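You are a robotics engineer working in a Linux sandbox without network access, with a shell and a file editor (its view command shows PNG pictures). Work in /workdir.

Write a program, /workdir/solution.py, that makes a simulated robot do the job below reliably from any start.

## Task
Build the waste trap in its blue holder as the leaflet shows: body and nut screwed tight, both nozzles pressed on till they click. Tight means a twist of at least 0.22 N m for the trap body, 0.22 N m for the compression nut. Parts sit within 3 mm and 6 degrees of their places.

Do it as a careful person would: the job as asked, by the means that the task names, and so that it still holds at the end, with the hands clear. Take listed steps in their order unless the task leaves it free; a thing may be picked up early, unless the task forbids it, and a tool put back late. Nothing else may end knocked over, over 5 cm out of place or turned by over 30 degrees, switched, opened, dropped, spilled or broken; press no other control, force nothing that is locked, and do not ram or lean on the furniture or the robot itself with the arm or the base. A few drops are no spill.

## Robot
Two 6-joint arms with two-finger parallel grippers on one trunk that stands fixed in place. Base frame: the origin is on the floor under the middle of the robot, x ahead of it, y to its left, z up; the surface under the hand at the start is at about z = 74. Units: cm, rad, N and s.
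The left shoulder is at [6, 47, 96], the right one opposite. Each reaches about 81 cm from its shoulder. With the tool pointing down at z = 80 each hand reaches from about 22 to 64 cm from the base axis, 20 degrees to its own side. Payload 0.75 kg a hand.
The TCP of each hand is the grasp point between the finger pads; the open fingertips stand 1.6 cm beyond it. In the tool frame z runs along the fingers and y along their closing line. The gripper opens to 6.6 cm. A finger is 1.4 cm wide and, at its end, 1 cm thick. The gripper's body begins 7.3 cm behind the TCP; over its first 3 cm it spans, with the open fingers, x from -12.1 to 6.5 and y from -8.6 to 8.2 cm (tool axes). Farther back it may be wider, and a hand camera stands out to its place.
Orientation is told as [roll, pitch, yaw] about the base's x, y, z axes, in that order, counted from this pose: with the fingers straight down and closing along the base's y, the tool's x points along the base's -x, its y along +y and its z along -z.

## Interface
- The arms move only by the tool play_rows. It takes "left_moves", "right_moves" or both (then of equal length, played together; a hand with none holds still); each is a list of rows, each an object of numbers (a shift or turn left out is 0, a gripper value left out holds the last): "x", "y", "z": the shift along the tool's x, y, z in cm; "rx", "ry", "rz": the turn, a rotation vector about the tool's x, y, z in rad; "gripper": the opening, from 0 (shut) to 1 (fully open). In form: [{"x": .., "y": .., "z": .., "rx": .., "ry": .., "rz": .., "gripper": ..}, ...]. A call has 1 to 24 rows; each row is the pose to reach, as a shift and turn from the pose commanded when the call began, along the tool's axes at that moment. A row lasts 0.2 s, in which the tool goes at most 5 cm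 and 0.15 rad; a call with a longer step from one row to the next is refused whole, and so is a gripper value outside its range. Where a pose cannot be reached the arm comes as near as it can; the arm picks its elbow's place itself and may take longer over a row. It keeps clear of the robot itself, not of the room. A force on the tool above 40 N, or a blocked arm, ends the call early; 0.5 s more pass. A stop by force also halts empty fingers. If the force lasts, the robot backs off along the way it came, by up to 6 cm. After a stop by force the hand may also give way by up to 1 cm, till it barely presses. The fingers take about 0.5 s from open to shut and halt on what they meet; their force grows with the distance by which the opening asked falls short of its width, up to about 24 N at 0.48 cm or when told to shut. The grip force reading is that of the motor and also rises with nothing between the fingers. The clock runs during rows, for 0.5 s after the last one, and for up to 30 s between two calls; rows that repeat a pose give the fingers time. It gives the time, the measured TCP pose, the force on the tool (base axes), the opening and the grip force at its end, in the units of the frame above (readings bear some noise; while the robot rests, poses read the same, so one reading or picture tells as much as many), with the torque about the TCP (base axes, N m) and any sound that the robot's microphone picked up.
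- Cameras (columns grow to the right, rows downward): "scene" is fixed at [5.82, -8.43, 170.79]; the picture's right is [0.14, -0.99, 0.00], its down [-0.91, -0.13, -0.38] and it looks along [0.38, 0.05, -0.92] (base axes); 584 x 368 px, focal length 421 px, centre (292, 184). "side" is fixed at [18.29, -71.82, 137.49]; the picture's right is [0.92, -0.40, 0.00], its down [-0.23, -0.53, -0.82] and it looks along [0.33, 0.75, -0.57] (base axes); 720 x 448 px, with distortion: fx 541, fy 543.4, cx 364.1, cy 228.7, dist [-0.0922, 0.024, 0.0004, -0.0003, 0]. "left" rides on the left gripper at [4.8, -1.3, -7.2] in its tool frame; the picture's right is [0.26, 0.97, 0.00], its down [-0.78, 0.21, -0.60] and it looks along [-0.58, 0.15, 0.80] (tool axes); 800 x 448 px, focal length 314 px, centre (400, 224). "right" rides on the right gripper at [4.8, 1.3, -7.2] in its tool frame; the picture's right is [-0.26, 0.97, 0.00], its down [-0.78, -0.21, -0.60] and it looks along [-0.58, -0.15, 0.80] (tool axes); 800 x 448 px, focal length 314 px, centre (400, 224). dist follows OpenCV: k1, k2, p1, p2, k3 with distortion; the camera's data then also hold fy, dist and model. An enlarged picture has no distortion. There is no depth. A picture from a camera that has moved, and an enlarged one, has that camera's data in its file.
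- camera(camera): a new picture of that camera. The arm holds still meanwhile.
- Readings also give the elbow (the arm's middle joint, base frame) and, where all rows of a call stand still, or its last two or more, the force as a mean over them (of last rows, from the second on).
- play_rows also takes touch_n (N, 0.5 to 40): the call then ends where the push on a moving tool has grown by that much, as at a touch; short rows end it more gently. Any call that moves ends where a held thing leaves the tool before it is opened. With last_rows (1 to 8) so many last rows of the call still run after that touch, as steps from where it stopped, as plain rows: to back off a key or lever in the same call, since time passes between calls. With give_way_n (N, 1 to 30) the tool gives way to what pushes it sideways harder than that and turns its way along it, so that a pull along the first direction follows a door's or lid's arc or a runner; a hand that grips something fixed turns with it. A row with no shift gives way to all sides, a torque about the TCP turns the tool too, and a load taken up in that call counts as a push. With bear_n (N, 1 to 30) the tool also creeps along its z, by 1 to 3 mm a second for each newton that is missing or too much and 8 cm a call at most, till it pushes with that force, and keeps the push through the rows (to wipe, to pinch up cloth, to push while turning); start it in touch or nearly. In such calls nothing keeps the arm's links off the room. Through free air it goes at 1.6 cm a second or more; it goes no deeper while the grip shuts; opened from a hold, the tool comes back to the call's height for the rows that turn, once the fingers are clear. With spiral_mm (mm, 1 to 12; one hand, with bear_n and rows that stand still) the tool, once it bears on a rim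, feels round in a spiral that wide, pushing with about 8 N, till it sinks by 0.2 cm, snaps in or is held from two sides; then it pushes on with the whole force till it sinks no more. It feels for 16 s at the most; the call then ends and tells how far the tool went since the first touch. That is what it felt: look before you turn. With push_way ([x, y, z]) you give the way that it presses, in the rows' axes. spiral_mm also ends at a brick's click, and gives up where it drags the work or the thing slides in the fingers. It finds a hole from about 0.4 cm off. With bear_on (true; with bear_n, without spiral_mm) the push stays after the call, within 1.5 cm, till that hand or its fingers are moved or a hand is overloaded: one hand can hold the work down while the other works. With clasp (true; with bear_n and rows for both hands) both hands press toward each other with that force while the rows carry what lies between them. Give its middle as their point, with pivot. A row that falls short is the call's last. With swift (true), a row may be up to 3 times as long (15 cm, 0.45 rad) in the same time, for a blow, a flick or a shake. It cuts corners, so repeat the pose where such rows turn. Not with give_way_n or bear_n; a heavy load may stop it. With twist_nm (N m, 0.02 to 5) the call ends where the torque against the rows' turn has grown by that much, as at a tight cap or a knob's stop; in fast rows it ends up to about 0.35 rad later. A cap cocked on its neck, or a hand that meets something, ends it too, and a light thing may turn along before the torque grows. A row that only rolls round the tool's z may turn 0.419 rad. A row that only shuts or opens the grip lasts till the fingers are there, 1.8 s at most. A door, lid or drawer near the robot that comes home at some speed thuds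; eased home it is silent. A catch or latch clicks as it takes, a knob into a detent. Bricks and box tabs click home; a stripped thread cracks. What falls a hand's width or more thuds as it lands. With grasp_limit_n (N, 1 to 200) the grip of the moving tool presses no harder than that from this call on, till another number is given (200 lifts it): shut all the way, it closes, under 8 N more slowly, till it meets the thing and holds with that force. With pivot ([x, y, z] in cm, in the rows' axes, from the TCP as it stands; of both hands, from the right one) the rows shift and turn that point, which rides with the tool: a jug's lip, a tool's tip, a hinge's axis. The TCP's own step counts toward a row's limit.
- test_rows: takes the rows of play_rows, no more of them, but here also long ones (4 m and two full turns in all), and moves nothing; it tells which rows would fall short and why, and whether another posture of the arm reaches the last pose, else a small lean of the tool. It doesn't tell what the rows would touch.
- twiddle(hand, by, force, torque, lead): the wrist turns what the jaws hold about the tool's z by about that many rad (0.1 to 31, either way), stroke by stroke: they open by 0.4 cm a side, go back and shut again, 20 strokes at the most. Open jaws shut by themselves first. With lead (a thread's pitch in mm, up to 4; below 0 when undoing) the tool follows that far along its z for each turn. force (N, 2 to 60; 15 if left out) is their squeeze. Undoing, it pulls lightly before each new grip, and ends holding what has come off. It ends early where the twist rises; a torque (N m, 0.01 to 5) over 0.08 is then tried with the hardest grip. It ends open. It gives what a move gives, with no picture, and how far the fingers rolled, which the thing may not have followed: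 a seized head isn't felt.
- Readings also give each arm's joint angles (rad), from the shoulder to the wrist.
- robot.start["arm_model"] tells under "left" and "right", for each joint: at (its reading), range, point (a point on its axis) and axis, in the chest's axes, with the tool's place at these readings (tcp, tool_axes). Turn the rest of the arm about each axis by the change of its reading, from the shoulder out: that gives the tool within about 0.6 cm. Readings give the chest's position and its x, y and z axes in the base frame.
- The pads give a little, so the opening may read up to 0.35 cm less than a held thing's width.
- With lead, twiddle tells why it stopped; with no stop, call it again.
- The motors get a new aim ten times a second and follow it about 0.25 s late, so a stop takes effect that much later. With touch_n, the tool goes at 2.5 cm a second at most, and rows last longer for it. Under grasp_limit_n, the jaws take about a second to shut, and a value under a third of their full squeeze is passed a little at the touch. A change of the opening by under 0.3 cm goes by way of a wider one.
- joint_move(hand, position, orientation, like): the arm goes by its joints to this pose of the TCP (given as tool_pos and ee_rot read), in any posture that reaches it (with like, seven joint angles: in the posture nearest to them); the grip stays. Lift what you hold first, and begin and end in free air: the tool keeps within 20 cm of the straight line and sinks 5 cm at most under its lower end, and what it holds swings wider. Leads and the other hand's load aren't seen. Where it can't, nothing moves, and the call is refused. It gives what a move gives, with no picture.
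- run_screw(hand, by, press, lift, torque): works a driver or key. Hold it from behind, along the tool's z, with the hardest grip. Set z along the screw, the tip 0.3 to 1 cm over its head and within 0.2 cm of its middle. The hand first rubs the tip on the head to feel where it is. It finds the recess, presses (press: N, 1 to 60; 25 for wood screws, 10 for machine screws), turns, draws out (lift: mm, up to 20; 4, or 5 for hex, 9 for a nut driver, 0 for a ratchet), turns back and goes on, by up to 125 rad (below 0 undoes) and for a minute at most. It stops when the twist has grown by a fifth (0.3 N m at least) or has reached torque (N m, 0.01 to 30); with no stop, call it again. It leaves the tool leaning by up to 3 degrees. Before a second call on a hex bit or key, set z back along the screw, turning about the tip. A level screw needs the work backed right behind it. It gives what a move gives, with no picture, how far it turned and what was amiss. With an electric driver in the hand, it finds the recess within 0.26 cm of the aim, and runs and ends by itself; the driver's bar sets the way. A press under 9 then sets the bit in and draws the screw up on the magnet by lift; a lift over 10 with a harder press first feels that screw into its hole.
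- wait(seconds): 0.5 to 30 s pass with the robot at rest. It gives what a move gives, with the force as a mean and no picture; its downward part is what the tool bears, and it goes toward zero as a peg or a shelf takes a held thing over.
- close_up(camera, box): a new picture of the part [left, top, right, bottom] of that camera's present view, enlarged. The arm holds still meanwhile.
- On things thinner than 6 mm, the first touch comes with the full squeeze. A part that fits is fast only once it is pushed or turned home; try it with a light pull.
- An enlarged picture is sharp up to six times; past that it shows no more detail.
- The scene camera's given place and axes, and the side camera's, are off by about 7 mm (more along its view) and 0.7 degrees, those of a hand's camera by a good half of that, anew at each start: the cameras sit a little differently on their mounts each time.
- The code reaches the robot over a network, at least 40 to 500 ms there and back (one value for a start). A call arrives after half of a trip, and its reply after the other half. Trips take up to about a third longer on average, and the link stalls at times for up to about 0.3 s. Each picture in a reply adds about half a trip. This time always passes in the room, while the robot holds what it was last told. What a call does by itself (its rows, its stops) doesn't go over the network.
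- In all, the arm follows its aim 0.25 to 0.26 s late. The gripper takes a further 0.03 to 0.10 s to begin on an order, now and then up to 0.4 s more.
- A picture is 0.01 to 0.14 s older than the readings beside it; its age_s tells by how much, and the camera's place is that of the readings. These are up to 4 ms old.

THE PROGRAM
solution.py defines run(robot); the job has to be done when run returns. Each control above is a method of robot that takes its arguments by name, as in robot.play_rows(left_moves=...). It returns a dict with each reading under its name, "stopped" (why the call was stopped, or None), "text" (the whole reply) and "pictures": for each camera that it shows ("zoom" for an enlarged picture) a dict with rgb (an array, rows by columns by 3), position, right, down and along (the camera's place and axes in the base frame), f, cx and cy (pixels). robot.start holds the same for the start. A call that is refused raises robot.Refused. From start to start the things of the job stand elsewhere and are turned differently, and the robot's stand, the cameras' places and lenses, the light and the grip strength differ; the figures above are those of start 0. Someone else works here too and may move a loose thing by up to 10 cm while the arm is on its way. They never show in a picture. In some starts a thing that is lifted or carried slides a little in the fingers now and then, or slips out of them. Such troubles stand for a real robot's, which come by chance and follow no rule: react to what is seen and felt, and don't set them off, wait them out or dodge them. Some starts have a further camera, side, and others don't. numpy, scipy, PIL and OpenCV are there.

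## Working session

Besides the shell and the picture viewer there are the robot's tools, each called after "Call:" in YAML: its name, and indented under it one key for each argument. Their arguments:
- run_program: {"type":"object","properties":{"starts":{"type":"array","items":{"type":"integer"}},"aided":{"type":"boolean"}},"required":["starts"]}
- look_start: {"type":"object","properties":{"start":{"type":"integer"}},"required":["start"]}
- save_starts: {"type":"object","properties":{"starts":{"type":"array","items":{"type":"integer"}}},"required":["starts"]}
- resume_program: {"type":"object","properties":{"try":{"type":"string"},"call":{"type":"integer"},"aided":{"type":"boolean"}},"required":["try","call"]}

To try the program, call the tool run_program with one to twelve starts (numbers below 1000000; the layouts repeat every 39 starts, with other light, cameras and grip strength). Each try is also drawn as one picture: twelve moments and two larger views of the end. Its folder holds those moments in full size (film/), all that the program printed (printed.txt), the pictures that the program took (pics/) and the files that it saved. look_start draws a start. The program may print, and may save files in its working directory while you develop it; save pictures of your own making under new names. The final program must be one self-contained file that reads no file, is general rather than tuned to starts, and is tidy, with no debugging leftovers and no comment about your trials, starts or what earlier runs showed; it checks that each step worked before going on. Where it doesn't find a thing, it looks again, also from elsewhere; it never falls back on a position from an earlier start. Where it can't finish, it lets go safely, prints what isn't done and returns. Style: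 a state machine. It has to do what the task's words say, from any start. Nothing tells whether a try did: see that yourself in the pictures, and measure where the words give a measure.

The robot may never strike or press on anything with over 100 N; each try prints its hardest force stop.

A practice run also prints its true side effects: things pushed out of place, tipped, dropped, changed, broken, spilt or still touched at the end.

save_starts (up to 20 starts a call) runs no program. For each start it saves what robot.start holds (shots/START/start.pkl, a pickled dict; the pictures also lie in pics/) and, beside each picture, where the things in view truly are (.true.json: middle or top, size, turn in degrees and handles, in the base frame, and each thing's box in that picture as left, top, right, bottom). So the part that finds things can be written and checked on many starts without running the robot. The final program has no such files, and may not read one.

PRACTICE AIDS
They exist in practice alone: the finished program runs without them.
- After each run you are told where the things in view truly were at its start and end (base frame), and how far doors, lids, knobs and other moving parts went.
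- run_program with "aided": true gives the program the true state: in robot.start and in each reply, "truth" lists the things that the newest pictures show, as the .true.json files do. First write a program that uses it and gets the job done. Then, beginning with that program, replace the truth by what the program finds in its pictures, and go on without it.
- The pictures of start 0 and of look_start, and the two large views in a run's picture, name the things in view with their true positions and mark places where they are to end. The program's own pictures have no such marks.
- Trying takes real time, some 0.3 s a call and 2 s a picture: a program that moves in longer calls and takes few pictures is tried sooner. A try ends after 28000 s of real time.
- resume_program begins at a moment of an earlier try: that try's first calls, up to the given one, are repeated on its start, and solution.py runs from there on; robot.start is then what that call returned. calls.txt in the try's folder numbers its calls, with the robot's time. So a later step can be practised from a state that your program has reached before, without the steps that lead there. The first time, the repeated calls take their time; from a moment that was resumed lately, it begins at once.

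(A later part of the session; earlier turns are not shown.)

```bash
cd /workdir; ls; ls dev; cat dev/mk.sh; wc -l dev/p[0-9a-z]_*.py
```

```text
dev
pics
runs
shots
solution.py
start0
P.json
ba.py
bak
br.sh
d2.sh
data.py
devhook.py
dry.py
ed.py
exp1.py
gen.py
kin.py
lg.sh
lib.py
mk.sh
mont.py
mv.py
nt.py
old
p0_head.py
p1_solid.py
p2_fit.py
p3_steps.py
p4_shapes.py
p5_find.py
p6_linkage.py
p7_arm.py
p8_room.py
p9_plan.py
pa_job.py
plantest.py
pt.sh
replay.py
rooms
rt.py
sh.py
shapes0.py
show.py
smoke.py
tr.py
viz.py
why.py
xlib.py
#!/bin/bash
# mk.sh final | mk.sh [checkpoint]
cd /workdir/dev; cat p[0-9a-z]_*.py > lib.py
if [ "$1" = final ]; then cp lib.py ../solution.py; else cat lib.py devhook.py > ../solution.py; [ -n "$1" ] && echo "RESUME='$1'" >> ../solution.py; fi
python3 -c "import ast;ast.parse(open('/workdir/solution.py').read())"
   105 dev/p0_head.py
   158 dev/p1_solid.py
   285 dev/p2_fit.py
    38 dev/p3_steps.py
    81 dev/p4_shapes.py
   226 dev/p5_find.py
    55 dev/p6_linkage.py
   205 dev/p7_arm.py
   164 dev/p8_room.py
   285 dev/p9_plan.py
   511 dev/pa_job.py
  2113 total
```

```bash
cd /workdir/dev; cat br.sh; cat lg.sh; bash br.sh 034 280 277 | cut -c1-220 | head -230
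```

```text
#!/bin/bash
# brief: only notable lines with the preceding state line
for s in "${@:2}"; do echo "== $s"; awk '/^[a-z_]+ \[[0-9]+\]/{st=$1 $2 $4; next} /^>>|^  \? |seated False|detour True|^  search|Traceback|Error|^   ! .*stopped in.*(force|left the|block)/{l=st" "$0; gsub(/ +/," ",l); k=$0; if(k!=last) print substr(l,1,170); last=k}' /workdir/runs/$1_start$s/log.txt; done
#!/bin/bash
# lg.sh RUN START FROM TO [all]
f=/workdir/runs/$1_start$2/log.txt
awk -v a=$3 -v b=$4 '/^[a-z_]+ \[[0-9]+\]/{n=substr($2,2)+0} n>=a&&n<=b' $f | { if [ -z "$5" ]; then grep -v '^  \. '; else grep -v '^  \. truth'; fi; } | cut -c1-${W:-190}
== 280
choose[101]body plan left score -0.71 pitch 29 detour True from [54.46 1.33 74.58] lean 0 washer to [45.43 35.13 74. ] lean 0 cpu 4.1
fetch[103]body ? pin body 0.00 -> 0.28 moved [-6.05 4.71 0.12] lean 0->10
fetch[103]body ? sight False [([47.6, 26.2, 77.9], 0)]
fetch[103]body ? truly [([47.6, 26.0, 77.9], 0)]
fetch[105]body ! [112] stopped in row 7 (left hand): the held thing left the tool | 
fetch[105]body >> Setback: the body has left the fingers
search[115]body search body: [48.68 27.37 77.91] lean 0
search[115]body ? truly [([48.7, 27.2, 77.9], 0)]
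choose[123]body ? sight True [([48.7, 27.3, 77.9], 0)]
choose[123]body ? truly [([48.7, 27.2, 77.9], 0)]
choose[296]pipe plan left score -1.83 pitch 52 detour True from [58.28 -6.19 79.67] lean 0 pipe to [41.45 31.11 74. ] lean 0 cpu 1.2
fetch[296]pipe ! [309] stopped in row 7 (left hand): the held thing left the tool | 
fetch[296]pipe >> Setback: the pipe has left the fingers
search[312]pipe search pipe: [58.25 -6.08 79.75] lean 0
search[312]pipe ? truly [([58.2, -6.2, 79.7], 0)]
choose[321]pipe ? pin pipe 0.30
choose[321]pipe ? sight True [([58.3, -6.0, 79.7], 0)]
choose[321]pipe ? truly [([58.2, -6.2, 79.7], 0)]
choose[321]pipe plan right score -2.09 pitch 29 detour True from [58.28 -6. 79.69] lean 0 pipe to [41.59 -4.89 74. ] lean 0 cpu 3.0
set_down[332]pipe ? pin pipe 0.23
set_down[332]pipe ? pin pipe 0.21
hover[390]valve >> PROVOKED drop of valve at [-0.1 -8.8 25.7]
hover[390]valve >> Setback: the valve has left the fingers
search[395]valve search valve: [40.69 -8.62 75.16] lean 120
search[395]valve ? truly [([40.6, -8.7, 74.8], 90), ([41.5, -15.4, 75.4], 0)]
choose[403]valve ? sight True [([41.7, -15.3, 75.4], 1), ([40.7, -8.6, 75.2], 120)]
choose[403]valve ? truly [([40.6, -8.7, 74.8], 90), ([41.5, -15.4, 75.4], 0)]
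choose[403]valve ? pin valve 0.19 -> 0.49 moved [ 0.42 0.44 -1.22] lean 120->96
choose[403]valve ? sight True [([41.7, -15.3, 75.4], 1), ([40.9, -8.3, 74.5], 96)]
choose[403]valve ? truly [([40.6, -8.7, 74.8], 90), ([41.5, -15.4, 75.4], 0)]
choose[403]valve plan right score -1.34 pitch 11 detour True from [ 41.72 -15.29 75.4 ] lean 1 valve to [37.58 -2.9 74. ] lean 0 cpu 26.8
choose[454]valve plan right score -2.65 pitch -95 detour True from [40.8 -8.66 74.48] lean 96 valve to [37.59 -1.5 74.8 ] lean 90 cpu 37.6
set_down[464]valve ? sight True [([37.6, -2.9, 74.8], 88)]
set_down[464]valve ? truly [([37.5, -3.1, 74.8], 90), ([46.7, 15.8, 93.1], 0)]
fetch[473]valve ? pin valve 0.21 -> 0.35 moved [-0.02 0.06 -0.53] lean 89->78
check[501]valve ? pin valve 0.41 -> 0.52 moved [ 0.07 0.16 -0.3 ] lean 0->2
fetch[533]nozzle ? pin nozzle 0.21
check[568]nozzle ? pin pipe 0.27
hover[577]washer ? pin pipe 0.28 -> 0.34 moved [ 0. -0.01 0.01] lean 0->0
finish[593] >> The trap is built.
== 277
hover[199]nut >> PROVOKED drop of nut at [ 2.5 0.5 25.6]
hover[199]nut >> Setback: the nut has left the fingers
search[204]nut search nut: [44.16 3.7 75.09] lean 0
search[204]nut ? truly [([44.5, 3.7, 75.1], 0)]
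choose[212]nut ? sight True [([44.2, 3.7, 75.1], 1)]
choose[212]nut ? truly [([44.5, 3.7, 75.1], 0)]
check[377]valve ? pin valve 0.28 -> 0.34 moved [-0.01 0.03 -0.03] lean 0->0
hover[419]nozzle ? pin nozzle 0.40 -> 0.46 moved [-0.05 0.09 -0.13] lean 1->10
check[443]nozzle ? pin pipe 0.41 -> 0.49 moved [ 0.01 -0.02 0.02] lean 0->1
check[443]nozzle ? pin nozzle 0.20 -> 0.42 moved [ 0.22 -0.21 0.04] lean 1->8
check[443]nozzle >> Setback: the nozzle isn't home yet
check[443]nozzle seated False nozzle [-0.18 -0.22 8.63] lean 7.0 yaw 54 (seat 8.55)
fetch[458]washer ? pin washer 0.61 -> 0.70 moved [-0.02 -0.05 0.03] lean 1->3
check[483]washer ? pin washer 0.46 -> 0.76 moved [-0.12 0. 0.02] lean 0->9
check[483]washer >> Setback: the washer isn't home yet
check[483]washer seated False washer [ 0.02 0.1 11.11] lean 8.6 yaw -61 (seat 10.77)
finish[515] >> The trap is built.
```

```bash
cd /workdir/dev; cat p0_head.py p3_steps.py pa_job.py
```

```text
"""Builds the waste trap in its holder, step by step as the leaflet shows.

Units are cm, rad, N and s. Poses are 4 x 4 matrices in the base frame unless said otherwise.
"""
import functools
import itertools

import cv2
import numpy as np
from scipy import ndimage
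from scipy.spatial import ConvexHull
from scipy.spatial.transform import Rotation

TABLE = 74.0
UP = np.array([0.0, 0.0, 1.0])


class Trouble(Exception):
    """Something has not gone as it should."""


# ---------------------------------------------------------------- poses

def rot_x(a):
    c, s = np.cos(a), np.sin(a)
    return np.array([[1, 0, 0], [0, c, -s], [0, s, c]])


def rot_y(a):
    c, s = np.cos(a), np.sin(a)
    return np.array([[c, 0, s], [0, 1, 0], [-s, 0, c]])


def rot_z(a):
    c, s = np.cos(a), np.sin(a)
    return np.array([[c, -s, 0], [s, c, 0], [0, 0, 1]])


def rot_exp(w):
    return cv2.Rodrigues(np.array(w, float))[0]


def rot_log(R):
    return Rotation.from_matrix(R).as_rotvec()


def pose(p=(0, 0, 0), R=None):
    T = np.eye(4)
    T[:3, 3] = p
    if R is not None:
        T[:3, :3] = R
    return T


def inverse(T):
    return pose(-T[:3, :3].T @ T[:3, 3], T[:3, :3].T)


def carry(T, points):
    return np.asarray(points, float) @ T[:3, :3].T + T[:3, 3]


def twist(T):
    """Shift and rotation vector of a pose, as six numbers."""
    return np.concatenate([T[:3, 3], rot_log(T[:3, :3])])


def untwist(x):
    return pose(x[:3], rot_exp(x[3:]))


def adjoint(T):
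    """Carries a small shift and turn from the axes of the pose T into those of its parent."""
    R = T[:3, :3]
    return np.block([[R, np.cross(T[:3, 3], R.T).T], [np.zeros((3, 3)), R]])


def shifted(T, d):
    return pose(T[:3, 3] + d, T[:3, :3])


def unit(v):
    v = np.asarray(v, float)
    return v / (np.linalg.norm(v, axis=-1, keepdims=True) + 1e-12)


def wrap(a, period=2 * np.pi):
    return (a + period / 2) % period - period / 2


def swing(a, b):
    """The smallest rotation that takes direction a to direction b."""
    a, b = unit(a), unit(b)
    n = np.cross(a, b)
    return rot_exp(unit(n) * np.arctan2(np.linalg.norm(n), a @ b))


def heading(T):
    return np.arctan2(T[1, 0], T[0, 0])


def lean(T):
    return np.arccos(np.clip(T[2, 2], -1, 1))


# ---------------------------------------------------------------- what the leaflet shows

TURNS = np.arange(24) * np.pi / 12
THREAD_PITCH, THREAD_ANGLE, TIGHT = 0.31, 15.865, 0.38
ACROSS = -np.pi / 2


class Step:
    """A part's place on its base, by the heights of its foot there.

    It meets the base at entry and may be let go below caught. The hand takes it down to rest, and it ends
    at seat. It may go in at any of the yaws, which are counted from the holder."""

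    def __init__(self, name, base, heights, aside=0.0, yaws=TURNS, stride=0.6, fastening=None):
        self.name, self.base, self.aside, self.yaws = name, base, aside, yaws
        self.entry, self.caught, self.rest, self.seat = heights
        self.stride, self.fastening = stride, fastening


PIPE = Step("pipe", "body", (8.55, 7.0, 4.0, 4.0), yaws=(ACROSS, -ACROSS), stride=1.0)
STEPS = (
    Step("bottom", "holder", (2.82, 2.4, 1.2, 1.2), yaws=TURNS[::4], stride=0.8),
    Step("catcher", "bottom", (5.6, 5.2, 2.1, 2.1), stride=0.9),
    Step("seal", "bottom", (5.6, 5.2, 4.0, 4.0)),
    Step("body", "bottom", (5.6, 5.48, 5.28, 4.5), yaws=(ACROSS + THREAD_ANGLE,), fastening="thread"),
    Step("cone", "body", (7.8, 7.95, 7.6, 7.42)),
    Step("nut", "body", (8.25, 7.6, 7.32, 6.47), fastening="thread"),
    PIPE,
    Step("valve", "pipe", (9.5, 9.2, 8.0, 8.0), aside=4.8),
    Step("valve", "pipe", (9.5, 9.2, 8.0, 8.0), aside=-4.8),
    Step("nozzle", "pipe", (10.8, 9.25, 9.0, 8.55), aside=4.8, fastening="click"),
    Step("nozzle", "pipe", (10.8, 9.25, 9.0, 8.55), aside=-4.8, fastening="click"),
    Step("washer", "pipe", (11.5, 11.38, 11.0, 10.77)),
)
# How high above its rest each part comes in from the side.
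LIFT = {step.name: step.entry + 2.0 - step.rest for step in STEPS}


# ---------------------------------------------------------------- the job

SEEN, PATIENCE = 0.2, 10


class Job:
    """The state machine. Each state does its piece of work, checks it, and returns the next state."""

    def __init__(self, robot):
        self.robot = robot
        self.arms = [Arm(robot, side) for side in ("left", "right")]
        self.room = Room(robot, self.arms)
        self.steps, self.setbacks, self.detours, self.fastened, self.squared = list(STEPS), 0, 0, False, 0
        self.way, self.part, self.arm = Transfer(0.0), None, None

    def run(self, state):
        while state is not None:
            try:
                state = state()
            except (Trouble, self.robot.Refused) as trouble:
                self.setback(trouble)
                state = self.recover if self.setbacks < PATIENCE + 4 else self.report

    def setback(self, reason):
        """Counts a setback, and shuns the way that has led to it."""
        print(f"Setback: {reason}")
        self.setbacks += 1
        if self.way.arm:
            self.way.arm.shunned += self.way.ends

    # -------- where things are

    @property
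    def step(self):
        return self.steps[0]

    @property
    def base(self):
        return self.room.named(self.step.base)[0]

    def place(self, height, yaw):
        """The pose of the present step's part with its foot at that height on its base."""
        return self.base.T @ pose((self.step.aside, 0, height), rot_z(yaw - heading(self.base.T)))

    def seating(self, part):
        """A part's pose, counted from the base's foot on the axis of the present step's seat."""
        return pose((-self.step.aside, 0, 0)) @ inverse(self.base.T) @ part.T

    def height(self):
        return self.seating(self.part)[2, 3]

    def entered(self, part):
        """Whether a part is at least in the mouth of the present step's seat."""
        T = self.seating(part)
        return (part.name == self.step.name and np.linalg.norm(T[:2, 3]) < 0.8 and lean(T) < 0.35
                and self.step.seat - 0.6 < T[2, 3] < self.step.entry + 0.15)

    def needs_screwing(self):
        return self.step.fastening == "thread" and not self.fastened

    def home(self):
        """Whether the part sits as deep and as straight as pushing it can bring it."""
        if self.step.fastening == "click":
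            return self.fastened
        deep = self.step.rest if self.needs_screwing() else self.step.seat
        return self.entered(self.part) and self.height() < deep + 0.25 and lean(self.seating(self.part)) < 0.1

    def skew(self, step, part):
        """By how much a part is turned from the nearest of a step's yaws."""
        return min(wrap(heading(part.T) - heading(self.room.holder.T) - np.array(step.yaws)), key=abs)

    def aim(self, height):
        """The tool pose that holds the part over its seat, with its foot at that height on its base."""
        return self.place(height, heading(self.way.goal)) @ inverse(self.part.local)

    def nearest_arm(self, point):
        return min(self.arms, key=lambda arm: np.linalg.norm(point - arm.linkage.shoulder))

    # -------- planning

    def planner(self, thing, others=None):
        return Planner(self.arms, self.room.holder, thing, self.room.obstacles(thing) if others is None else others)

    def put_aside(self, thing, *shunned):
        return best_of(self.planner(thing).stagings(self.nearest_arm(self.base.middle).linkage.shoulder, *shunned))

    def make_room(self):
        """The transfer that takes a part away which the body's outlet would hit, or the grown trap box in."""
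        room, levels = self.room, {"holder": 0.0}
        swept = [Thing("body", self.place(self.step.seat, yaw)) for yaw in TURNS]
        grown = room.obstacles(*room.spare())
        for step in STEPS:
            for thing in room.loose(step.name) if step.name != "body" else ():
                if (distance := np.linalg.norm(thing.middle - self.base.middle)) < 20:
                    may_lean = thing.name in RINGS and not thing.sure and distance < 14
                    later = self.planner(thing, grown).picks[0][0] - may_lean if gap(thing, swept) > 0.8 else -np.inf
                    if later < -1.0 and (way := self.put_aside(thing)).score > later + 0.4:
                        return way
            levels[step.name] = levels[step.base] + step.seat
            seated = pose(R=rot_z(ACROSS)) @ pose((step.aside, 0, levels[step.name]))
            grown.append(Thing(step.name, room.holder.T @ seated))
        return None

    def unblock(self, thing, goals, shoulder):
        """The transfer that takes a part away which is in the way of the hand at a thing."""
        room = self.room
        free = self.planner(thing, room.obstacles(*room.spare())).plan(goals, shoulder)
        blockers = [other for other in room.spare() if free.arm and other is not thing and
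                    pick_ease(free.arm, thing, free.hold, [other]) < pick_ease(free.arm, thing, free.hold, []) - 1]
        way = best_of(self.put_aside(other, thing.middle, carry(free.ends[0], -12 * UP)) for other in blockers)
        way.score = min(way.score, free.score) - DETOUR
        return way

    def plan(self):
        """Finds the next transfer: the part to its seat, or first it or another one to a free spot."""
        step, things, turn = self.step, self.room.loose(self.step.name), heading(self.room.holder.T)
        goals = [(0.0, self.place(step.rest, turn + yaw)) for yaw in step.yaws]
        shoulder, may_detour = self.nearest_arm(goals[0][1][:3, 3]).linkage.shoulder, self.detours < 6
        if entered := [thing for thing in things if self.entered(thing)]:
            skew = self.skew(step, entered[0]) if step.name in ("bottom", "pipe") else 0.0
            way = self.planner(entered[0]).direct([(0.0, self.place(step.rest, heading(entered[0].T) - skew))])
        elif not (way := step.name == "body" and may_detour and self.make_room()):
            planners = [self.planner(thing) for thing in things]
            way = best_of(planner.direct(goals) for planner in planners)
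            if way.score < AWKWARD and may_detour:
                way = best_of(planner.plan(goals, shoulder) for planner in planners)
            if way.score < AWKWARD - DETOUR and may_detour:
                way = best_of([way] + [self.unblock(thing, goals, shoulder) for thing in things])
        if not np.isfinite(way.score):
            raise Trouble(f"there is no way to grip the {step.name}")
        self.way, self.part, self.arm = way, way.thing, way.arm

    # -------- pieces of work that several states share

    def travel(self, arm, T=None):
        """Takes a hand to a pose, or home, clear of everything. The other hand goes home first."""
        for mover in sorted(self.arms, key=lambda other: other is arm):
            q = mover.joints(T) if mover is arm and T is not None else mover.home
            if q is None or not mover.linkage.allows(q):
                raise Trouble("a place is out of reach")
            if np.abs(q - mover.q).max() > (0.1 if q is mover.home else 0.0):
                stops = route(mover, q, self.room.obstacles(mover.held))
                if stops is None:
                    raise Trouble("there is no clear way")
                mover.sweep(*stops)

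    def sight(self, *doubt):
        """Looks at the resting part, and tells whether it is as known. If not, notes what the picture shows."""
        part, room = self.part, self.room
        part.doubt(*doubt)
        view = room.look(self.arm, part)
        merit = room.pin(view, part)
        if merit < 0.35 or not part.sure and not self.entered(part):
            around = part.middle[:2] + np.array([[-1], [1]]) * (2 if merit > SEEN else 13)
            others = [thing for thing in room.in_sight() if thing is not part]
            score, found = find(view, part.name, *around, room.without(part), part.name in room.tumbled)
            if score > FOUND and agreement(view, found, others + [found]) > merit + 0.08:
                room.things[room.things.index(part)], found.sure = found, True
                return False
        if merit < SEEN:
            room.things.remove(part)
            self.arm.shunned += self.way.ends[:1]
        part.sure = True
        return merit >= SEEN

    def face(self, thing):
        """Takes a hand to where its camera sees a part from near and aslant. Tells whether there is such a place."""
        arm = self.nearest_arm(thing.middle)
        self.part, self.arm = thing, arm
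        for pitch, turn in itertools.product((0.55, 0.2), (0, 0.5, -0.5, 1.0, -1.0)):
            R = hand_axes(arm.linkage.bearing(thing.middle) + turn, pitch)
            T = pose(thing.middle - 10 * R[:, 2], R)
            if ease(arm, shifted(T, -2 * UP), OPEN, self.room.obstacles(), 4 * UP) > -0.8:
                self.travel(arm, T)
                return True
        return False

    def study(self, bottom):
        """Finds how the hexagon under the trap bottom is turned."""
        bottom.doubt(0.5, 0.05, 0.02, 0.01)
        view = self.room.look(self.arm, bottom)
        bottom.local = bottom.local @ pose(R=rot_z(hexagon_turn(view, bottom, self.room.in_sight())))

    def regard(self, with_seat):
        """Looks at the part, and maybe at what it is built on. Gives the part's agreement with the picture."""
        room, bottom = self.room, self.room.named("bottom")[:1]
        stack = [thing for thing in bottom + [self.base] if with_seat and thing.built]
        for thing in stack:
            thing.doubt(*((0.1, 0.01, 0.006) if thing in bottom else (0.03, 0.01, 0.004)), 0.05)
        view = room.look(self.arm, self.part, *stack)
        if stack and self.base.name == "pipe":
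            room.pin(view, self.base)
        return room.pin(view, self.part)

    def feel(self, with_seat=False):
        """Looks how the part sits in the fingers. On its way to the seat it must show clearly."""
        self.part.loosen(self.arm.tool.T @ pose(PINCH), [0.15, 0.05, 0.15, 0.01, 0.04, 0.04])
        if self.regard(with_seat) < 0.15 and not self.way.detour:
            raise Trouble(f"the {self.part.name} doesn't show between the fingers")

    def grip(self, width):
        """Shuts the fingers on the part, which centres and squares it between the pads."""
        arm, part = self.arm, self.part
        arm.stay(0.0)
        if abs(arm.opening + 0.1 - width) > 0.35:
            raise Trouble(f"the fingers haven't got the {part.name} as they should")
        part.hang(arm.tool)
        arm.held, arm.held_width = part, width
        axis = part.local[:3, 2]
        middle = carry(part.local, UP * carry(inverse(part.local), PINCH))
        square = swing(axis, axis * [1, 0, 1])
        part.local = pose(middle * [1, 0, 1] - square @ middle, square) @ part.local

    def let_go(self, parent=None):
        """Takes the push off and opens the fingers a little."""
        arm = self.arm
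        arm.play([arm.q], touching=True)
        self.part.hang(parent)
        arm.held = None
        arm.stay(min(arm.held_width + 0.8, OPEN))

    def over_tips(self, T):
        """How far the part's top stands above the fingertips at the tool pose T."""
        return carry(self.part.T, self.part.solid.corners)[:, 2].max() - carry(T, 1.6 * UP)[2]

    def withdraw(self):
        """Takes the fingers off the part. The robot halts a move once as the part leaves them."""
        arm = self.arm
        clear = shifted(arm.tool.T, (self.over_tips(arm.tool.T) + 2.5) * away(arm.tool.T))
        try:
            arm.move(clear, 0.7)
        except Trouble:
            arm.move(clear, 0.7)
        arm.stay(OPEN)

    def lift(self):
        """Raises the held part a little, and right out of its seat."""
        rise = self.step.entry + 2.0 - self.height() if self.entered(self.part) else 2.0
        self.arm.move(shifted(self.arm.tool.T, rise * UP), 0.6)

    # -------- the states

    def survey(self):
        """Finds the things with the scene camera, and ties both hands to them."""
        room = self.room
        for arm in self.arms:
            arm.sweep(arm.home)
        room.holder, room.things = None, []
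        view = room.overview()
        room.revise(view)
        for arm in self.arms:
            side = np.sign(arm.linkage.shoulder[1])
            aside = side * (24 - 4 * (self.setbacks % 3)) - room.holder.T[1, 3] / 2
            arm.sweep(arm.joints(self.lookout(arm, aside)))
        room.calibrate(view)
        return self.choose

    def lookout(self, arm, aside):
        point = self.room.holder.T[:3, 3] + (-12, aside, 28)
        return pose(point, hand_axes(arm.linkage.bearing(point), 0.33))

    def search(self):
        """Looks over the bench anew; for a part that is still missing, also with the hands' cameras."""
        room = self.room
        self.travel(self.arms[0])
        room.revise(room.overview())
        for aside in (20, 4, -4, -20):
            if not room.loose(self.step.name):
                arm = self.arms[aside < 0]
                self.travel(arm, self.lookout(arm, aside))
                room.search(room.look(arm), self.step.name)
        if not room.loose(self.step.name):
            raise Trouble(f"the {self.step.name} is nowhere to be seen")
        return self.choose

    def choose(self):
        """Decides what to take next, and how."""
        if not self.steps or self.setbacks >= PATIENCE:
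            return self.finish
        if not (things := self.room.loose(self.step.name)):
            return self.search
        for thing in things:
            unknown = thing.name in self.room.tumbled and not thing.sure and not self.entered(thing)
            if unknown and self.face(thing) and not self.sight(0.8, 0.1, 0.05, 0.1):
                return self.rethink
            if thing.name == "bottom" and lean(thing.T) < 0.3 and self.face(thing):
                self.study(thing)
        self.plan()
        return self.fetch

    def fetch(self):
        """Comes down on the part, looking twice on the way, and lifts it."""
        arm, part, hold = self.arm, self.part, self.way.hold
        others, back = self.room.obstacles(part), away(part.T @ hold.T)
        planned, turn = pick_ease(arm, part, hold, others), 0.02 if part.name == "bottom" else 0.1
        if ease(arm, shifted(part.T @ hold.T, 5 * back), OPEN, others, 0 * UP) < -1.0:
            arm.stay(hold.wide)
        self.travel(arm, shifted(part.T @ hold.T, 5 * back))
        if not self.sight(0.5, 0.05, 0.05, turn) or pick_ease(arm, part, hold, others) < planned - 0.7:
            return self.rethink
        arm.move(shifted(part.T @ hold.T, (self.over_tips(part.T @ hold.T) + 1) * back), 1.0, opening=hold.wide)
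        if not self.sight(0.2, 0.03, 0.03, turn / 2):
            return self.rethink
        if self.step is not PIPE and self.entered(part) and self.home():
            self.withdraw()
            return self.advance
        arm.move(part.T @ hold.T, 0.5)
        arm.settle(part.T @ hold.T, PINCH, 0.12, 0.12, 4)
        if np.linalg.norm(arm.miss(part.T @ hold.T, PINCH)) > 0.5:
            raise Trouble(f"the fingers don't get round the {part.name}")
        self.grip(hold.width)
        if self.entered(part):
            arm.move(self.aim(self.height()), 0.3, touching=True)
            return self.insert
        arm.move(shifted(arm.tool.T, 2.8 * UP), 0.7)
        self.feel()
        return self.set_down if self.way.detour else self.hover

    def rethink(self):
        """Plans anew, since the part isn't quite as it was thought to be."""
        self.setbacks += 0.5
        return self.choose

    def set_down(self):
        """Puts the part on a free spot of the table."""
        arm, part = self.arm, self.part
        self.detours += 1
        self.travel(arm, shifted(self.way.goal, 3 * UP) @ inverse(part.local))
        self.feel()
        arm.move(shifted(self.way.goal, 0.6 * UP) @ inverse(part.local), 0.7)
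        for depth in (0.15, 0.3, 0.45, 0.6):
            arm.move(shifted(self.way.goal, -depth * UP) @ inverse(part.local), 0.25, touching=True)
            if part.T[2, 3] < self.way.goal[2, 3] + 0.08:
                break
        self.let_go()
        self.withdraw()
        part.local, part.sure = settled(part.name, part.T), lean(part.T) < 0.15
        self.sight(0.3, 0.05, 0.03, 0.1)
        return self.choose

    def hover(self):
        """Brings the part over its seat, and measures both in one picture."""
        arm, entry = self.arm, self.step.entry
        self.travel(arm, self.aim(entry + 2.0))
        self.feel(True)
        arm.move(self.aim(entry + 1.1), 0.6)
        self.feel(True)
        arm.settle(self.aim(entry + 1.0), self.part.local[:3, 3], 0.08, 0.4, 3)
        return self.insert

    def insert(self):
        """Works the part down to its rest stroke by stroke, with a growing wobble where it sticks."""
        arm, step, stalls = self.arm, self.step, 0
        arm.clicked, arm.trim = False, np.zeros(6)
        while (height := self.height()) > step.rest + 0.12 and not (step.fastening == "click" and arm.clicked):
            if stalls == (2 if height < min(step.rest + 0.35, step.caught) else 5):
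                return self.stuck
            if height < step.caught:
                depth = min(step.stride, height - step.rest + 0.35) + 0.25 * stalls
            else:
                depth = 0.5 + 0.1 * stalls
            arm.stroke(self.aim(height - depth), stalls)
            stalls = stalls + 1 if self.height() > height - 0.1 else 0
        return self.press if step.fastening == "click" else self.release

    def stuck(self):
        """Looks at a part that goes no deeper. From a rim it is lifted, and now and then gripped anew."""
        self.feel(True)
        on_rim = self.height() > self.step.entry - 0.2 and np.linalg.norm(self.seating(self.part)[:2, 3]) > 0.2
        if self.height() < self.step.caught and not on_rim:
            return self.press if self.step.fastening == "click" else self.release
        self.lift()
        self.setback(f"the {self.part.name} doesn't go in")
        return self.hover if self.setbacks % 3 < 2 and self.setbacks < PATIENCE else self.recover

    def press(self):
        """Presses harder and harder till the part clicks."""
        for depth in np.arange(0.7, 3.0, 0.3):
            if not self.arm.clicked:
                self.arm.stroke(self.aim(self.height() - depth))
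        return self.release

    def release(self):
        """Lets go of the part on its seat."""
        self.let_go(self.base)
        self.withdraw()
        self.fastened = self.fastened or self.step.fastening == "click" and self.arm.clicked
        return self.check

    def check(self):
        """Looks whether the part sits as it should. If not, it is taken in hand again."""
        step, part = self.step, self.part
        height = step.seat if self.fastened else np.clip(part.local[2, 3], step.seat, step.entry)
        part.local = pose((step.aside, 0, height), rot_z(heading(part.local)))
        part.doubt(0.1, 0.3, 0.02, 0.1)
        if self.regard(True) < SEEN and not self.fastened:
            self.room.things.remove(part)
            self.room.tumbled.add(part.name)
            raise Trouble(f"the {part.name} isn't at its place")
        if not self.home():
            self.fastened = False
            self.setback(f"the {part.name} isn't home yet")
            return self.choose
        return self.advance

    def advance(self):
        """Goes on from a part that is in. A pipe that the work has turned is squared before the next step."""
        self.part.hang(self.base)
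        if self.needs_screwing():
            return self.screw
        self.part.built = True
        self.steps.pop(0)
        self.setbacks, self.detours, self.fastened = 0, 0, False
        for arm in self.arms:
            arm.shunned.clear()
        for pipe in self.room.named("pipe"):
            if pipe.built and self.squared < 5 and abs(self.skew(PIPE, pipe)) > (0.12 if self.steps[1:] else 0.035):
                pipe.built, self.squared = False, self.squared + 1
                self.steps.insert(0, PIPE)
        return self.choose

    def coaxial(self, roll, rise=0.0):
        """The tool pose that grips the part along its axis with the last joint at that angle."""
        T = self.part.T @ pose(UP * (GRIPS[self.part.name][1] + 1.6 + rise), DOWN)
        if (q := self.arm.joints(T)) is None:
            raise Trouble("the thread is out of reach")
        return self.arm.true(np.r_[q[:5], roll])

    def wind(self, angle, rate):
        """Turns the last joint clockwise and follows the thread down. Tells whether the twist rose."""
        arm, count = self.arm, int(abs(angle) / rate) + 1
        change = arm.joints(shifted(arm.tool.T, -UP * THREAD_PITCH * angle / (2 * np.pi))) - arm.q
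        change[5] = -arm.linkage.sense * angle
        commands = [arm.q + arm.lead + change * k / count for k in range(1, count + 1)]
        return not arm.command(commands, twist_nm=0.12 if angle > 0 else 1.0) or arm.torque > 0.2

    def tighten(self):
        """Adds torque in small steps, and tells whether it has come up to tight."""
        arm = self.arm
        for _ in range(8):
            if arm.torque < TIGHT:
                arm.command([arm.q + arm.lead - arm.linkage.sense * 0.018 * np.eye(6)[5]] * 2)
        return arm.torque >= TIGHT

    def screw(self):
        """Turns the part down its thread stroke by stroke, slowly near the end, till it is tight."""
        step, part = self.step, self.part
        arm = self.arm = self.nearest_arm(part.middle)
        sense, turned = -arm.linkage.sense, 0.0
        self.travel(arm, self.coaxial(-2.6 * sense, self.over_tips(self.coaxial(0)) + 0.7))
        for _ in range(7):
            part.doubt(0.05, 0.15, 0.01, 0.2)
            self.room.look(arm, part)
            left = (self.height() - step.seat) / THREAD_PITCH * 2 * np.pi
            brisk = max(min(left, THREAD_ANGLE - turned) - 1.5, left - 4)
            arm.settle(self.coaxial(-2.6 * sense), (0, 0, 0), 0.1, 0.2, 4)
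            self.grip(GRIPS[part.name][0])
            arm.move(shifted(arm.tool.T, -0.3 * UP), touching=True)
            while (done := sense * arm.q[5] + 2.6) < 5.1:
                pace = (min(brisk - done, 4.5), 0.2) if brisk - done > 0.5 else (0.8, 0.035)
                if self.wind(min(pace[0], 5.4 - done), pace[1]) and self.tighten():
                    if left - done < 9:
                        self.fastened = True
                        return self.release
                    self.wind(-sense * arm.q[5] - 2.8, 0.1)
                    raise Trouble(f"the {part.name} binds on its thread")
            turned += done
            self.let_go(self.base)
            arm.stay(OPEN)
            part.local = pose(UP * part.local[2, 3], rot_z(heading(part.local)))
            arm.move(self.coaxial(arm.q[5], 0.8), 0.5)
            arm.sweep(np.r_[arm.q[:5], -2.6 * sense])
        raise Trouble(f"the {part.name} doesn't get tight")

    def recover(self):
        """Frees the hand after a setback."""
        arm, room = self.arm, self.room
        if arm is None:
            return self.survey if self.setbacks < PATIENCE else self.report
        if arm.held and arm.opening < 0.5 * arm.held_width:
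            arm.held.hang(None)
            if not self.entered(arm.held):
                room.things.remove(arm.held)
                room.tumbled.add(arm.held.name)
            arm.held = None
        if arm.held and self.entered(arm.held) and self.height() < self.step.caught:
            return self.release
        if arm.held:
            self.lift()
            part, hold = arm.held, self.way.hold
            back = Transfer(HOPELESS, part, arm, hold, self.way.ends[0] @ inverse(hold.T), True)
            planner = Planner(self.arms, room.holder, part, room.obstacles(part), [(0.0, arm, hold)])
            self.way = best_of(planner.stagings(arm.linkage.shoulder) + [back])
            return self.set_down
        arm.stay(min(arm.opening + 1.5, OPEN))
        arm.move(shifted(arm.tool.T, 4 * away(arm.tool.T)), 0.8)
        arm.stay(OPEN)
        return self.search if self.steps and self.setbacks < PATIENCE else self.finish

    def finish(self):
        self.travel(self.arms[0])
        return self.report

    def report(self):
        print("Not done: " + ", ".join(step.name for step in self.steps) if self.steps else "The trap is built.")


def run(robot):
    job = Job(robot)
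    job.run(job.survey)
```

```bash
cd /workdir/dev; bash br.sh 034 274 282 294 | cut -c1-200 | head -120
```

```text
== 274
fetch[69]seal ? pin seal 0.53 -> 0.79 moved [-0.04 0.05 0.15] lean 3->6
fetch[166]cone ? pin cone 0.23 -> 0.64 moved [-0.49 0.05 -0.15] lean 2->21
hover[353]nozzle >> PROVOKED drop of nozzle at [-0.1 4.3 28.1]
hover[353]nozzle >> Setback: the nozzle has left the fingers
search[358]nozzle search nozzle: [53.42 9.09 76.39] lean 93
search[358]nozzle ? truly [([53.3, 8.8, 76.2], 102), ([32.2, -24.5, 76.2], 0)]
choose[366]nozzle ? sight True [([32.0, -24.1, 76.2], 1), ([53.4, 9.1, 76.4], 93)]
choose[366]nozzle ? truly [([53.3, 8.8, 76.2], 102), ([32.2, -24.5, 76.2], 0)]
choose[366]nozzle ? pin nozzle 0.41 -> 0.47 moved [-0.06 0.17 0.2 ] lean 100->106
choose[366]nozzle ? sight True [([32.0, -24.1, 76.2], 1), ([53.5, 9.2, 76.1], 106)]
choose[366]nozzle ? truly [([53.3, 8.8, 76.2], 102), ([32.2, -24.5, 76.2], 0)]
choose[401]nozzle plan left score -3.57 pitch -93 detour True from [53.52 9.22 76.14] lean 106 nozzle to [41.73 23.31 75.62] lean 90 cpu 41.5
choose[404]nozzle plan left score -3.57 pitch -93 detour True from [53.46 9.16 76.12] lean 104 nozzle to [41.73 23.31 75.62] lean 90 cpu 40.2
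set_down[413]nozzle ? pin nozzle 0.38 -> 0.60 moved [ 0.01 0.04 -0.02] lean 97->102
set_down[413]nozzle ? sight True [([41.8, 25.8, 75.4], 102)]
set_down[413]nozzle ? truly [([41.5, 25.3, 75.4], 102), ([36.4, 5.9, 94.4], 2)]
choose[423]nozzle plan left score -3.57 pitch -117 detour True from [41.76 25.79 75.39] lean 102 nozzle to [41.73 23.31 75.62] lean 90 cpu 61.5
set_down[432]nozzle ? pin nozzle 0.38 -> 0.55 moved [-0. 0.29 0.1 ] lean 91->102
set_down[432]nozzle ? sight True [([42.1, 26.1, 75.3], 102)]
set_down[432]nozzle ? truly [([41.8, 25.6, 75.4], 102), ([36.4, 5.9, 94.4], 2)]
choose[441]nozzle plan left score -3.57 pitch -117 detour True from [42.06 26.14 75.3 ] lean 102 nozzle to [41.73 23.31 75.62] lean 90 cpu 50.0
set_down[450]nozzle ? pin nozzle 0.42 -> 0.54 moved [ 0.01 0.19 -0.06] lean 95->102
set_down[450]nozzle ? sight True [([41.9, 26.1, 75.3], 102)]
set_down[450]nozzle ? truly [([41.6, 25.6, 75.4], 102), ([36.4, 5.9, 94.4], 2)]
choose[459]nozzle plan left score -3.57 pitch -112 detour True from [41.85 26.09 75.26] lean 102 nozzle to [41.73 23.31 75.62] lean 90 cpu 45.6
set_down[468]nozzle ? pin nozzle 0.19 -> 0.53 moved [0.03 0.88 0.35] lean 85->102
set_down[468]nozzle ? sight True [([42.1, 25.9, 75.3], 102)]
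set_down[468]nozzle ? truly [([41.9, 25.4, 75.4], 102), ([36.4, 5.9, 94.4], 2)]
choose[477]nozzle plan left score -3.57 pitch -117 detour True from [42.13 25.87 75.32] lean 102 nozzle to [41.73 23.31 75.62] lean 90 cpu 59.8
set_down[485]nozzle ? pin nozzle 0.14 -> 0.54 moved [0.01 0.8 0.08] lean 92->102
set_down[485]nozzle ? sight True [([41.9, 26.2, 75.3], 102)]
set_down[485]nozzle ? truly [([41.6, 25.7, 75.4], 102), ([36.4, 5.9, 94.4], 2)]
choose[494]nozzle plan left score -3.57 pitch -117 detour True from [41.87 26.22 75.29] lean 102 nozzle to [41.73 23.31 75.62] lean 90 cpu 46.5
fetch[494]nozzle ? pin nozzle 0.68 -> 0.75 moved [0.01 0.01 0.05] lean 102->102
set_down[503]nozzle ? pin nozzle 0.21 -> 0.54 moved [-0.01 0.79 0.16] lean 91->103
set_down[503]nozzle ? sight True [([42.0, 26.1, 75.3], 103)]
set_down[503]nozzle ? truly [([41.8, 25.5, 75.4], 102), ([36.4, 5.9, 94.4], 2)]
choose[512]nozzle >> Setback: there is no way to grip the nozzle
search[515]nozzle ? truly [([41.8, 25.5, 75.4], 102), ([36.4, 5.9, 94.4], 2)]
choose[523]nozzle >> Setback: there is no way to grip the nozzle
search[526]nozzle ? truly [([41.8, 25.5, 75.4], 102), ([36.4, 5.9, 94.4], 2)]
choose[534]nozzle >> Setback: there is no way to grip the nozzle
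search[537]nozzle ? truly [([41.8, 25.5, 75.4], 102), ([36.4, 5.9, 94.4], 2)]
choose[545]nozzle >> Setback: there is no way to grip the nozzle
search[548]nozzle ? truly [([41.8, 25.5, 75.4], 102), ([36.4, 5.9, 94.4], 2)]
choose[556]nozzle >> Setback: there is no way to grip the nozzle
search[559]nozzle ? truly [([41.8, 25.5, 75.4], 102), ([36.4, 5.9, 94.4], 2)]
choose[567]nozzle >> Setback: there is no way to grip the nozzle
search[570]nozzle ? truly [([41.8, 25.5, 75.4], 102), ([36.4, 5.9, 94.4], 2)]
choose[578]nozzle >> Setback: there is no way to grip the nozzle
search[581]nozzle ? truly [([41.8, 25.5, 75.4], 102), ([36.4, 5.9, 94.4], 2)]
choose[589]nozzle >> Setback: there is no way to grip the nozzle
search[592]nozzle ? truly [([41.8, 25.5, 75.4], 102), ([36.4, 5.9, 94.4], 2)]
choose[600]nozzle >> Setback: there is no way to grip the nozzle
search[603]nozzle ? truly [([41.8, 25.5, 75.4], 102), ([36.4, 5.9, 94.4], 2)]
choose[611]nozzle >> Setback: there is no way to grip the nozzle
finish[614]nozzle >> Not done: nozzle, washer
== 282
choose[93]body plan left score -0.41 pitch 20 detour True from [42.32 -6.04 74.43] lean 0 cone to [36.09 24.19 74. ] lean 0 cpu 3.1
choose[110]body plan left score -0.77 pitch 11 detour True from [52.34 4.46 75.37] lean 0 washer to [52.05 30.31 74. ] lean 0 cpu 12.3
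fetch[110]body ? pin washer 0.34 -> 0.69 moved [ 0.45 -0.03 -0.23] lean 1->23
hover[299]pipe >> PROVOKED drop of pipe at [ 1.3 -1.5 26.2]
hover[299]pipe >> Setback: the pipe has left the fingers
search[304]pipe search washer: [52.21 4.23 75.38] lean 0
search[304]pipe search pipe: [49.2 4.57 77.91] lean 80
search[304]pipe ? truly [([49.7, 4.1, 76.5], 81)]
choose[312]pipe ? pin pipe 0.13 -> 0.36 moved [-0.15 -0.73 -1.36] lean 77->76
choose[312]pipe ? sight True [([49.3, 4.2, 76.4], 76)]
choose[312]pipe ? truly [([49.7, 4.1, 76.5], 81)]
choose[312]pipe >> Setback: there is no way to grip the pipe
search[317]pipe ? truly [([49.7, 4.1, 76.5], 81)]
choose[325]pipe >> Setback: there is no way to grip the pipe
search[328]pipe ? truly [([49.7, 4.1, 76.5], 81)]
choose[336]pipe >> Setback: there is no way to grip the pipe
search[339]pipe ? truly [([49.7, 4.1, 76.5], 81)]
choose[347]pipe >> Setback: there is no way to grip the pipe
search[350]pipe ? truly [([49.7, 4.1, 76.5], 81)]
choose[358]pipe >> Setback: there is no way to grip the pipe
search[361]pipe ? truly [([49.7, 4.1, 76.5], 81)]
choose[369]pipe >> Setback: there is no way to grip the pipe
search[372]pipe ? truly [([49.7, 4.1, 76.5], 81)]
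choose[380]pipe >> Setback: there is no way to grip the pipe
search[383]pipe ? truly [([49.7, 4.1, 76.5], 81)]
choose[391]pipe >> Setback: there is no way to grip the pipe
search[394]pipe ? truly [([49.7, 4.1, 76.5], 81)]
choose[402]pipe >> Setback: there is no way to grip the pipe
finish[405]pipe >> Not done: pipe, valve, valve, nozzle, nozzle, washer
== 294
hover[270]pipe >> PROVOKED drop of pipe at [ 0.1 -0.2 22.3]
hover[270]pipe >> Setback: the pipe has left the fingers
search[275]pipe search pipe: None
search[275]pipe ? truly [([42.4, -3.1, 93.2], 14)]
search[275]pipe search pipe: [71.78 -0.06 79.75] lean 0
choose[283]pipe >> Setback: there is no way to grip the pipe
search[286]pipe search pipe: None
search[286]pipe ? truly [([42.4, -3.1, 93.2], 14)]
choose[293]pipe >> Setback: there is no way to grip the pipe
search[296]pipe search pipe: None
search[296]pipe ? truly [([42.4, -3.1, 93.2], 14)]
choose[302]pipe >> Setback: there is no way to grip the pipe
search[305]pipe search pipe: None
search[305]pipe ? truly [([42.4, -3.1, 93.2], 14)]
choose[311]pipe >> Setback: there is no way to grip the pipe
search[314]pipe search pipe: None
search[314]pipe ? truly [([42.4, -3.1, 93.2], 14)]
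choose[320]pipe >> Setback: there is no way to grip the pipe
search[323]pipe search pipe: None
search[323]pipe ? truly [([42.4, -3.1, 93.2], 14)]
choose[329]pipe >> Setback: there is no way to grip the pipe
search[332]pipe search pipe: None
search[332]pipe ? truly [([42.4, -3.1, 93.2], 14)]
choose[338]pipe >> Setback: there is no way to grip the pipe
search[341]pipe search pipe: None
search[341]pipe ? truly [([42.4, -3.1, 93.2], 14)]
choose[347]pipe >> Setback: there is no way to grip the pipe
search[350]pipe search pipe: None
search[350]pipe ? truly [([42.4, -3.1, 93.2], 14)]
choose[356]pipe >> Setback: there is no way to grip the pipe
finish[359]pipe >> Not done: pipe, valve, valve, nozzle, nozzle, washer
```

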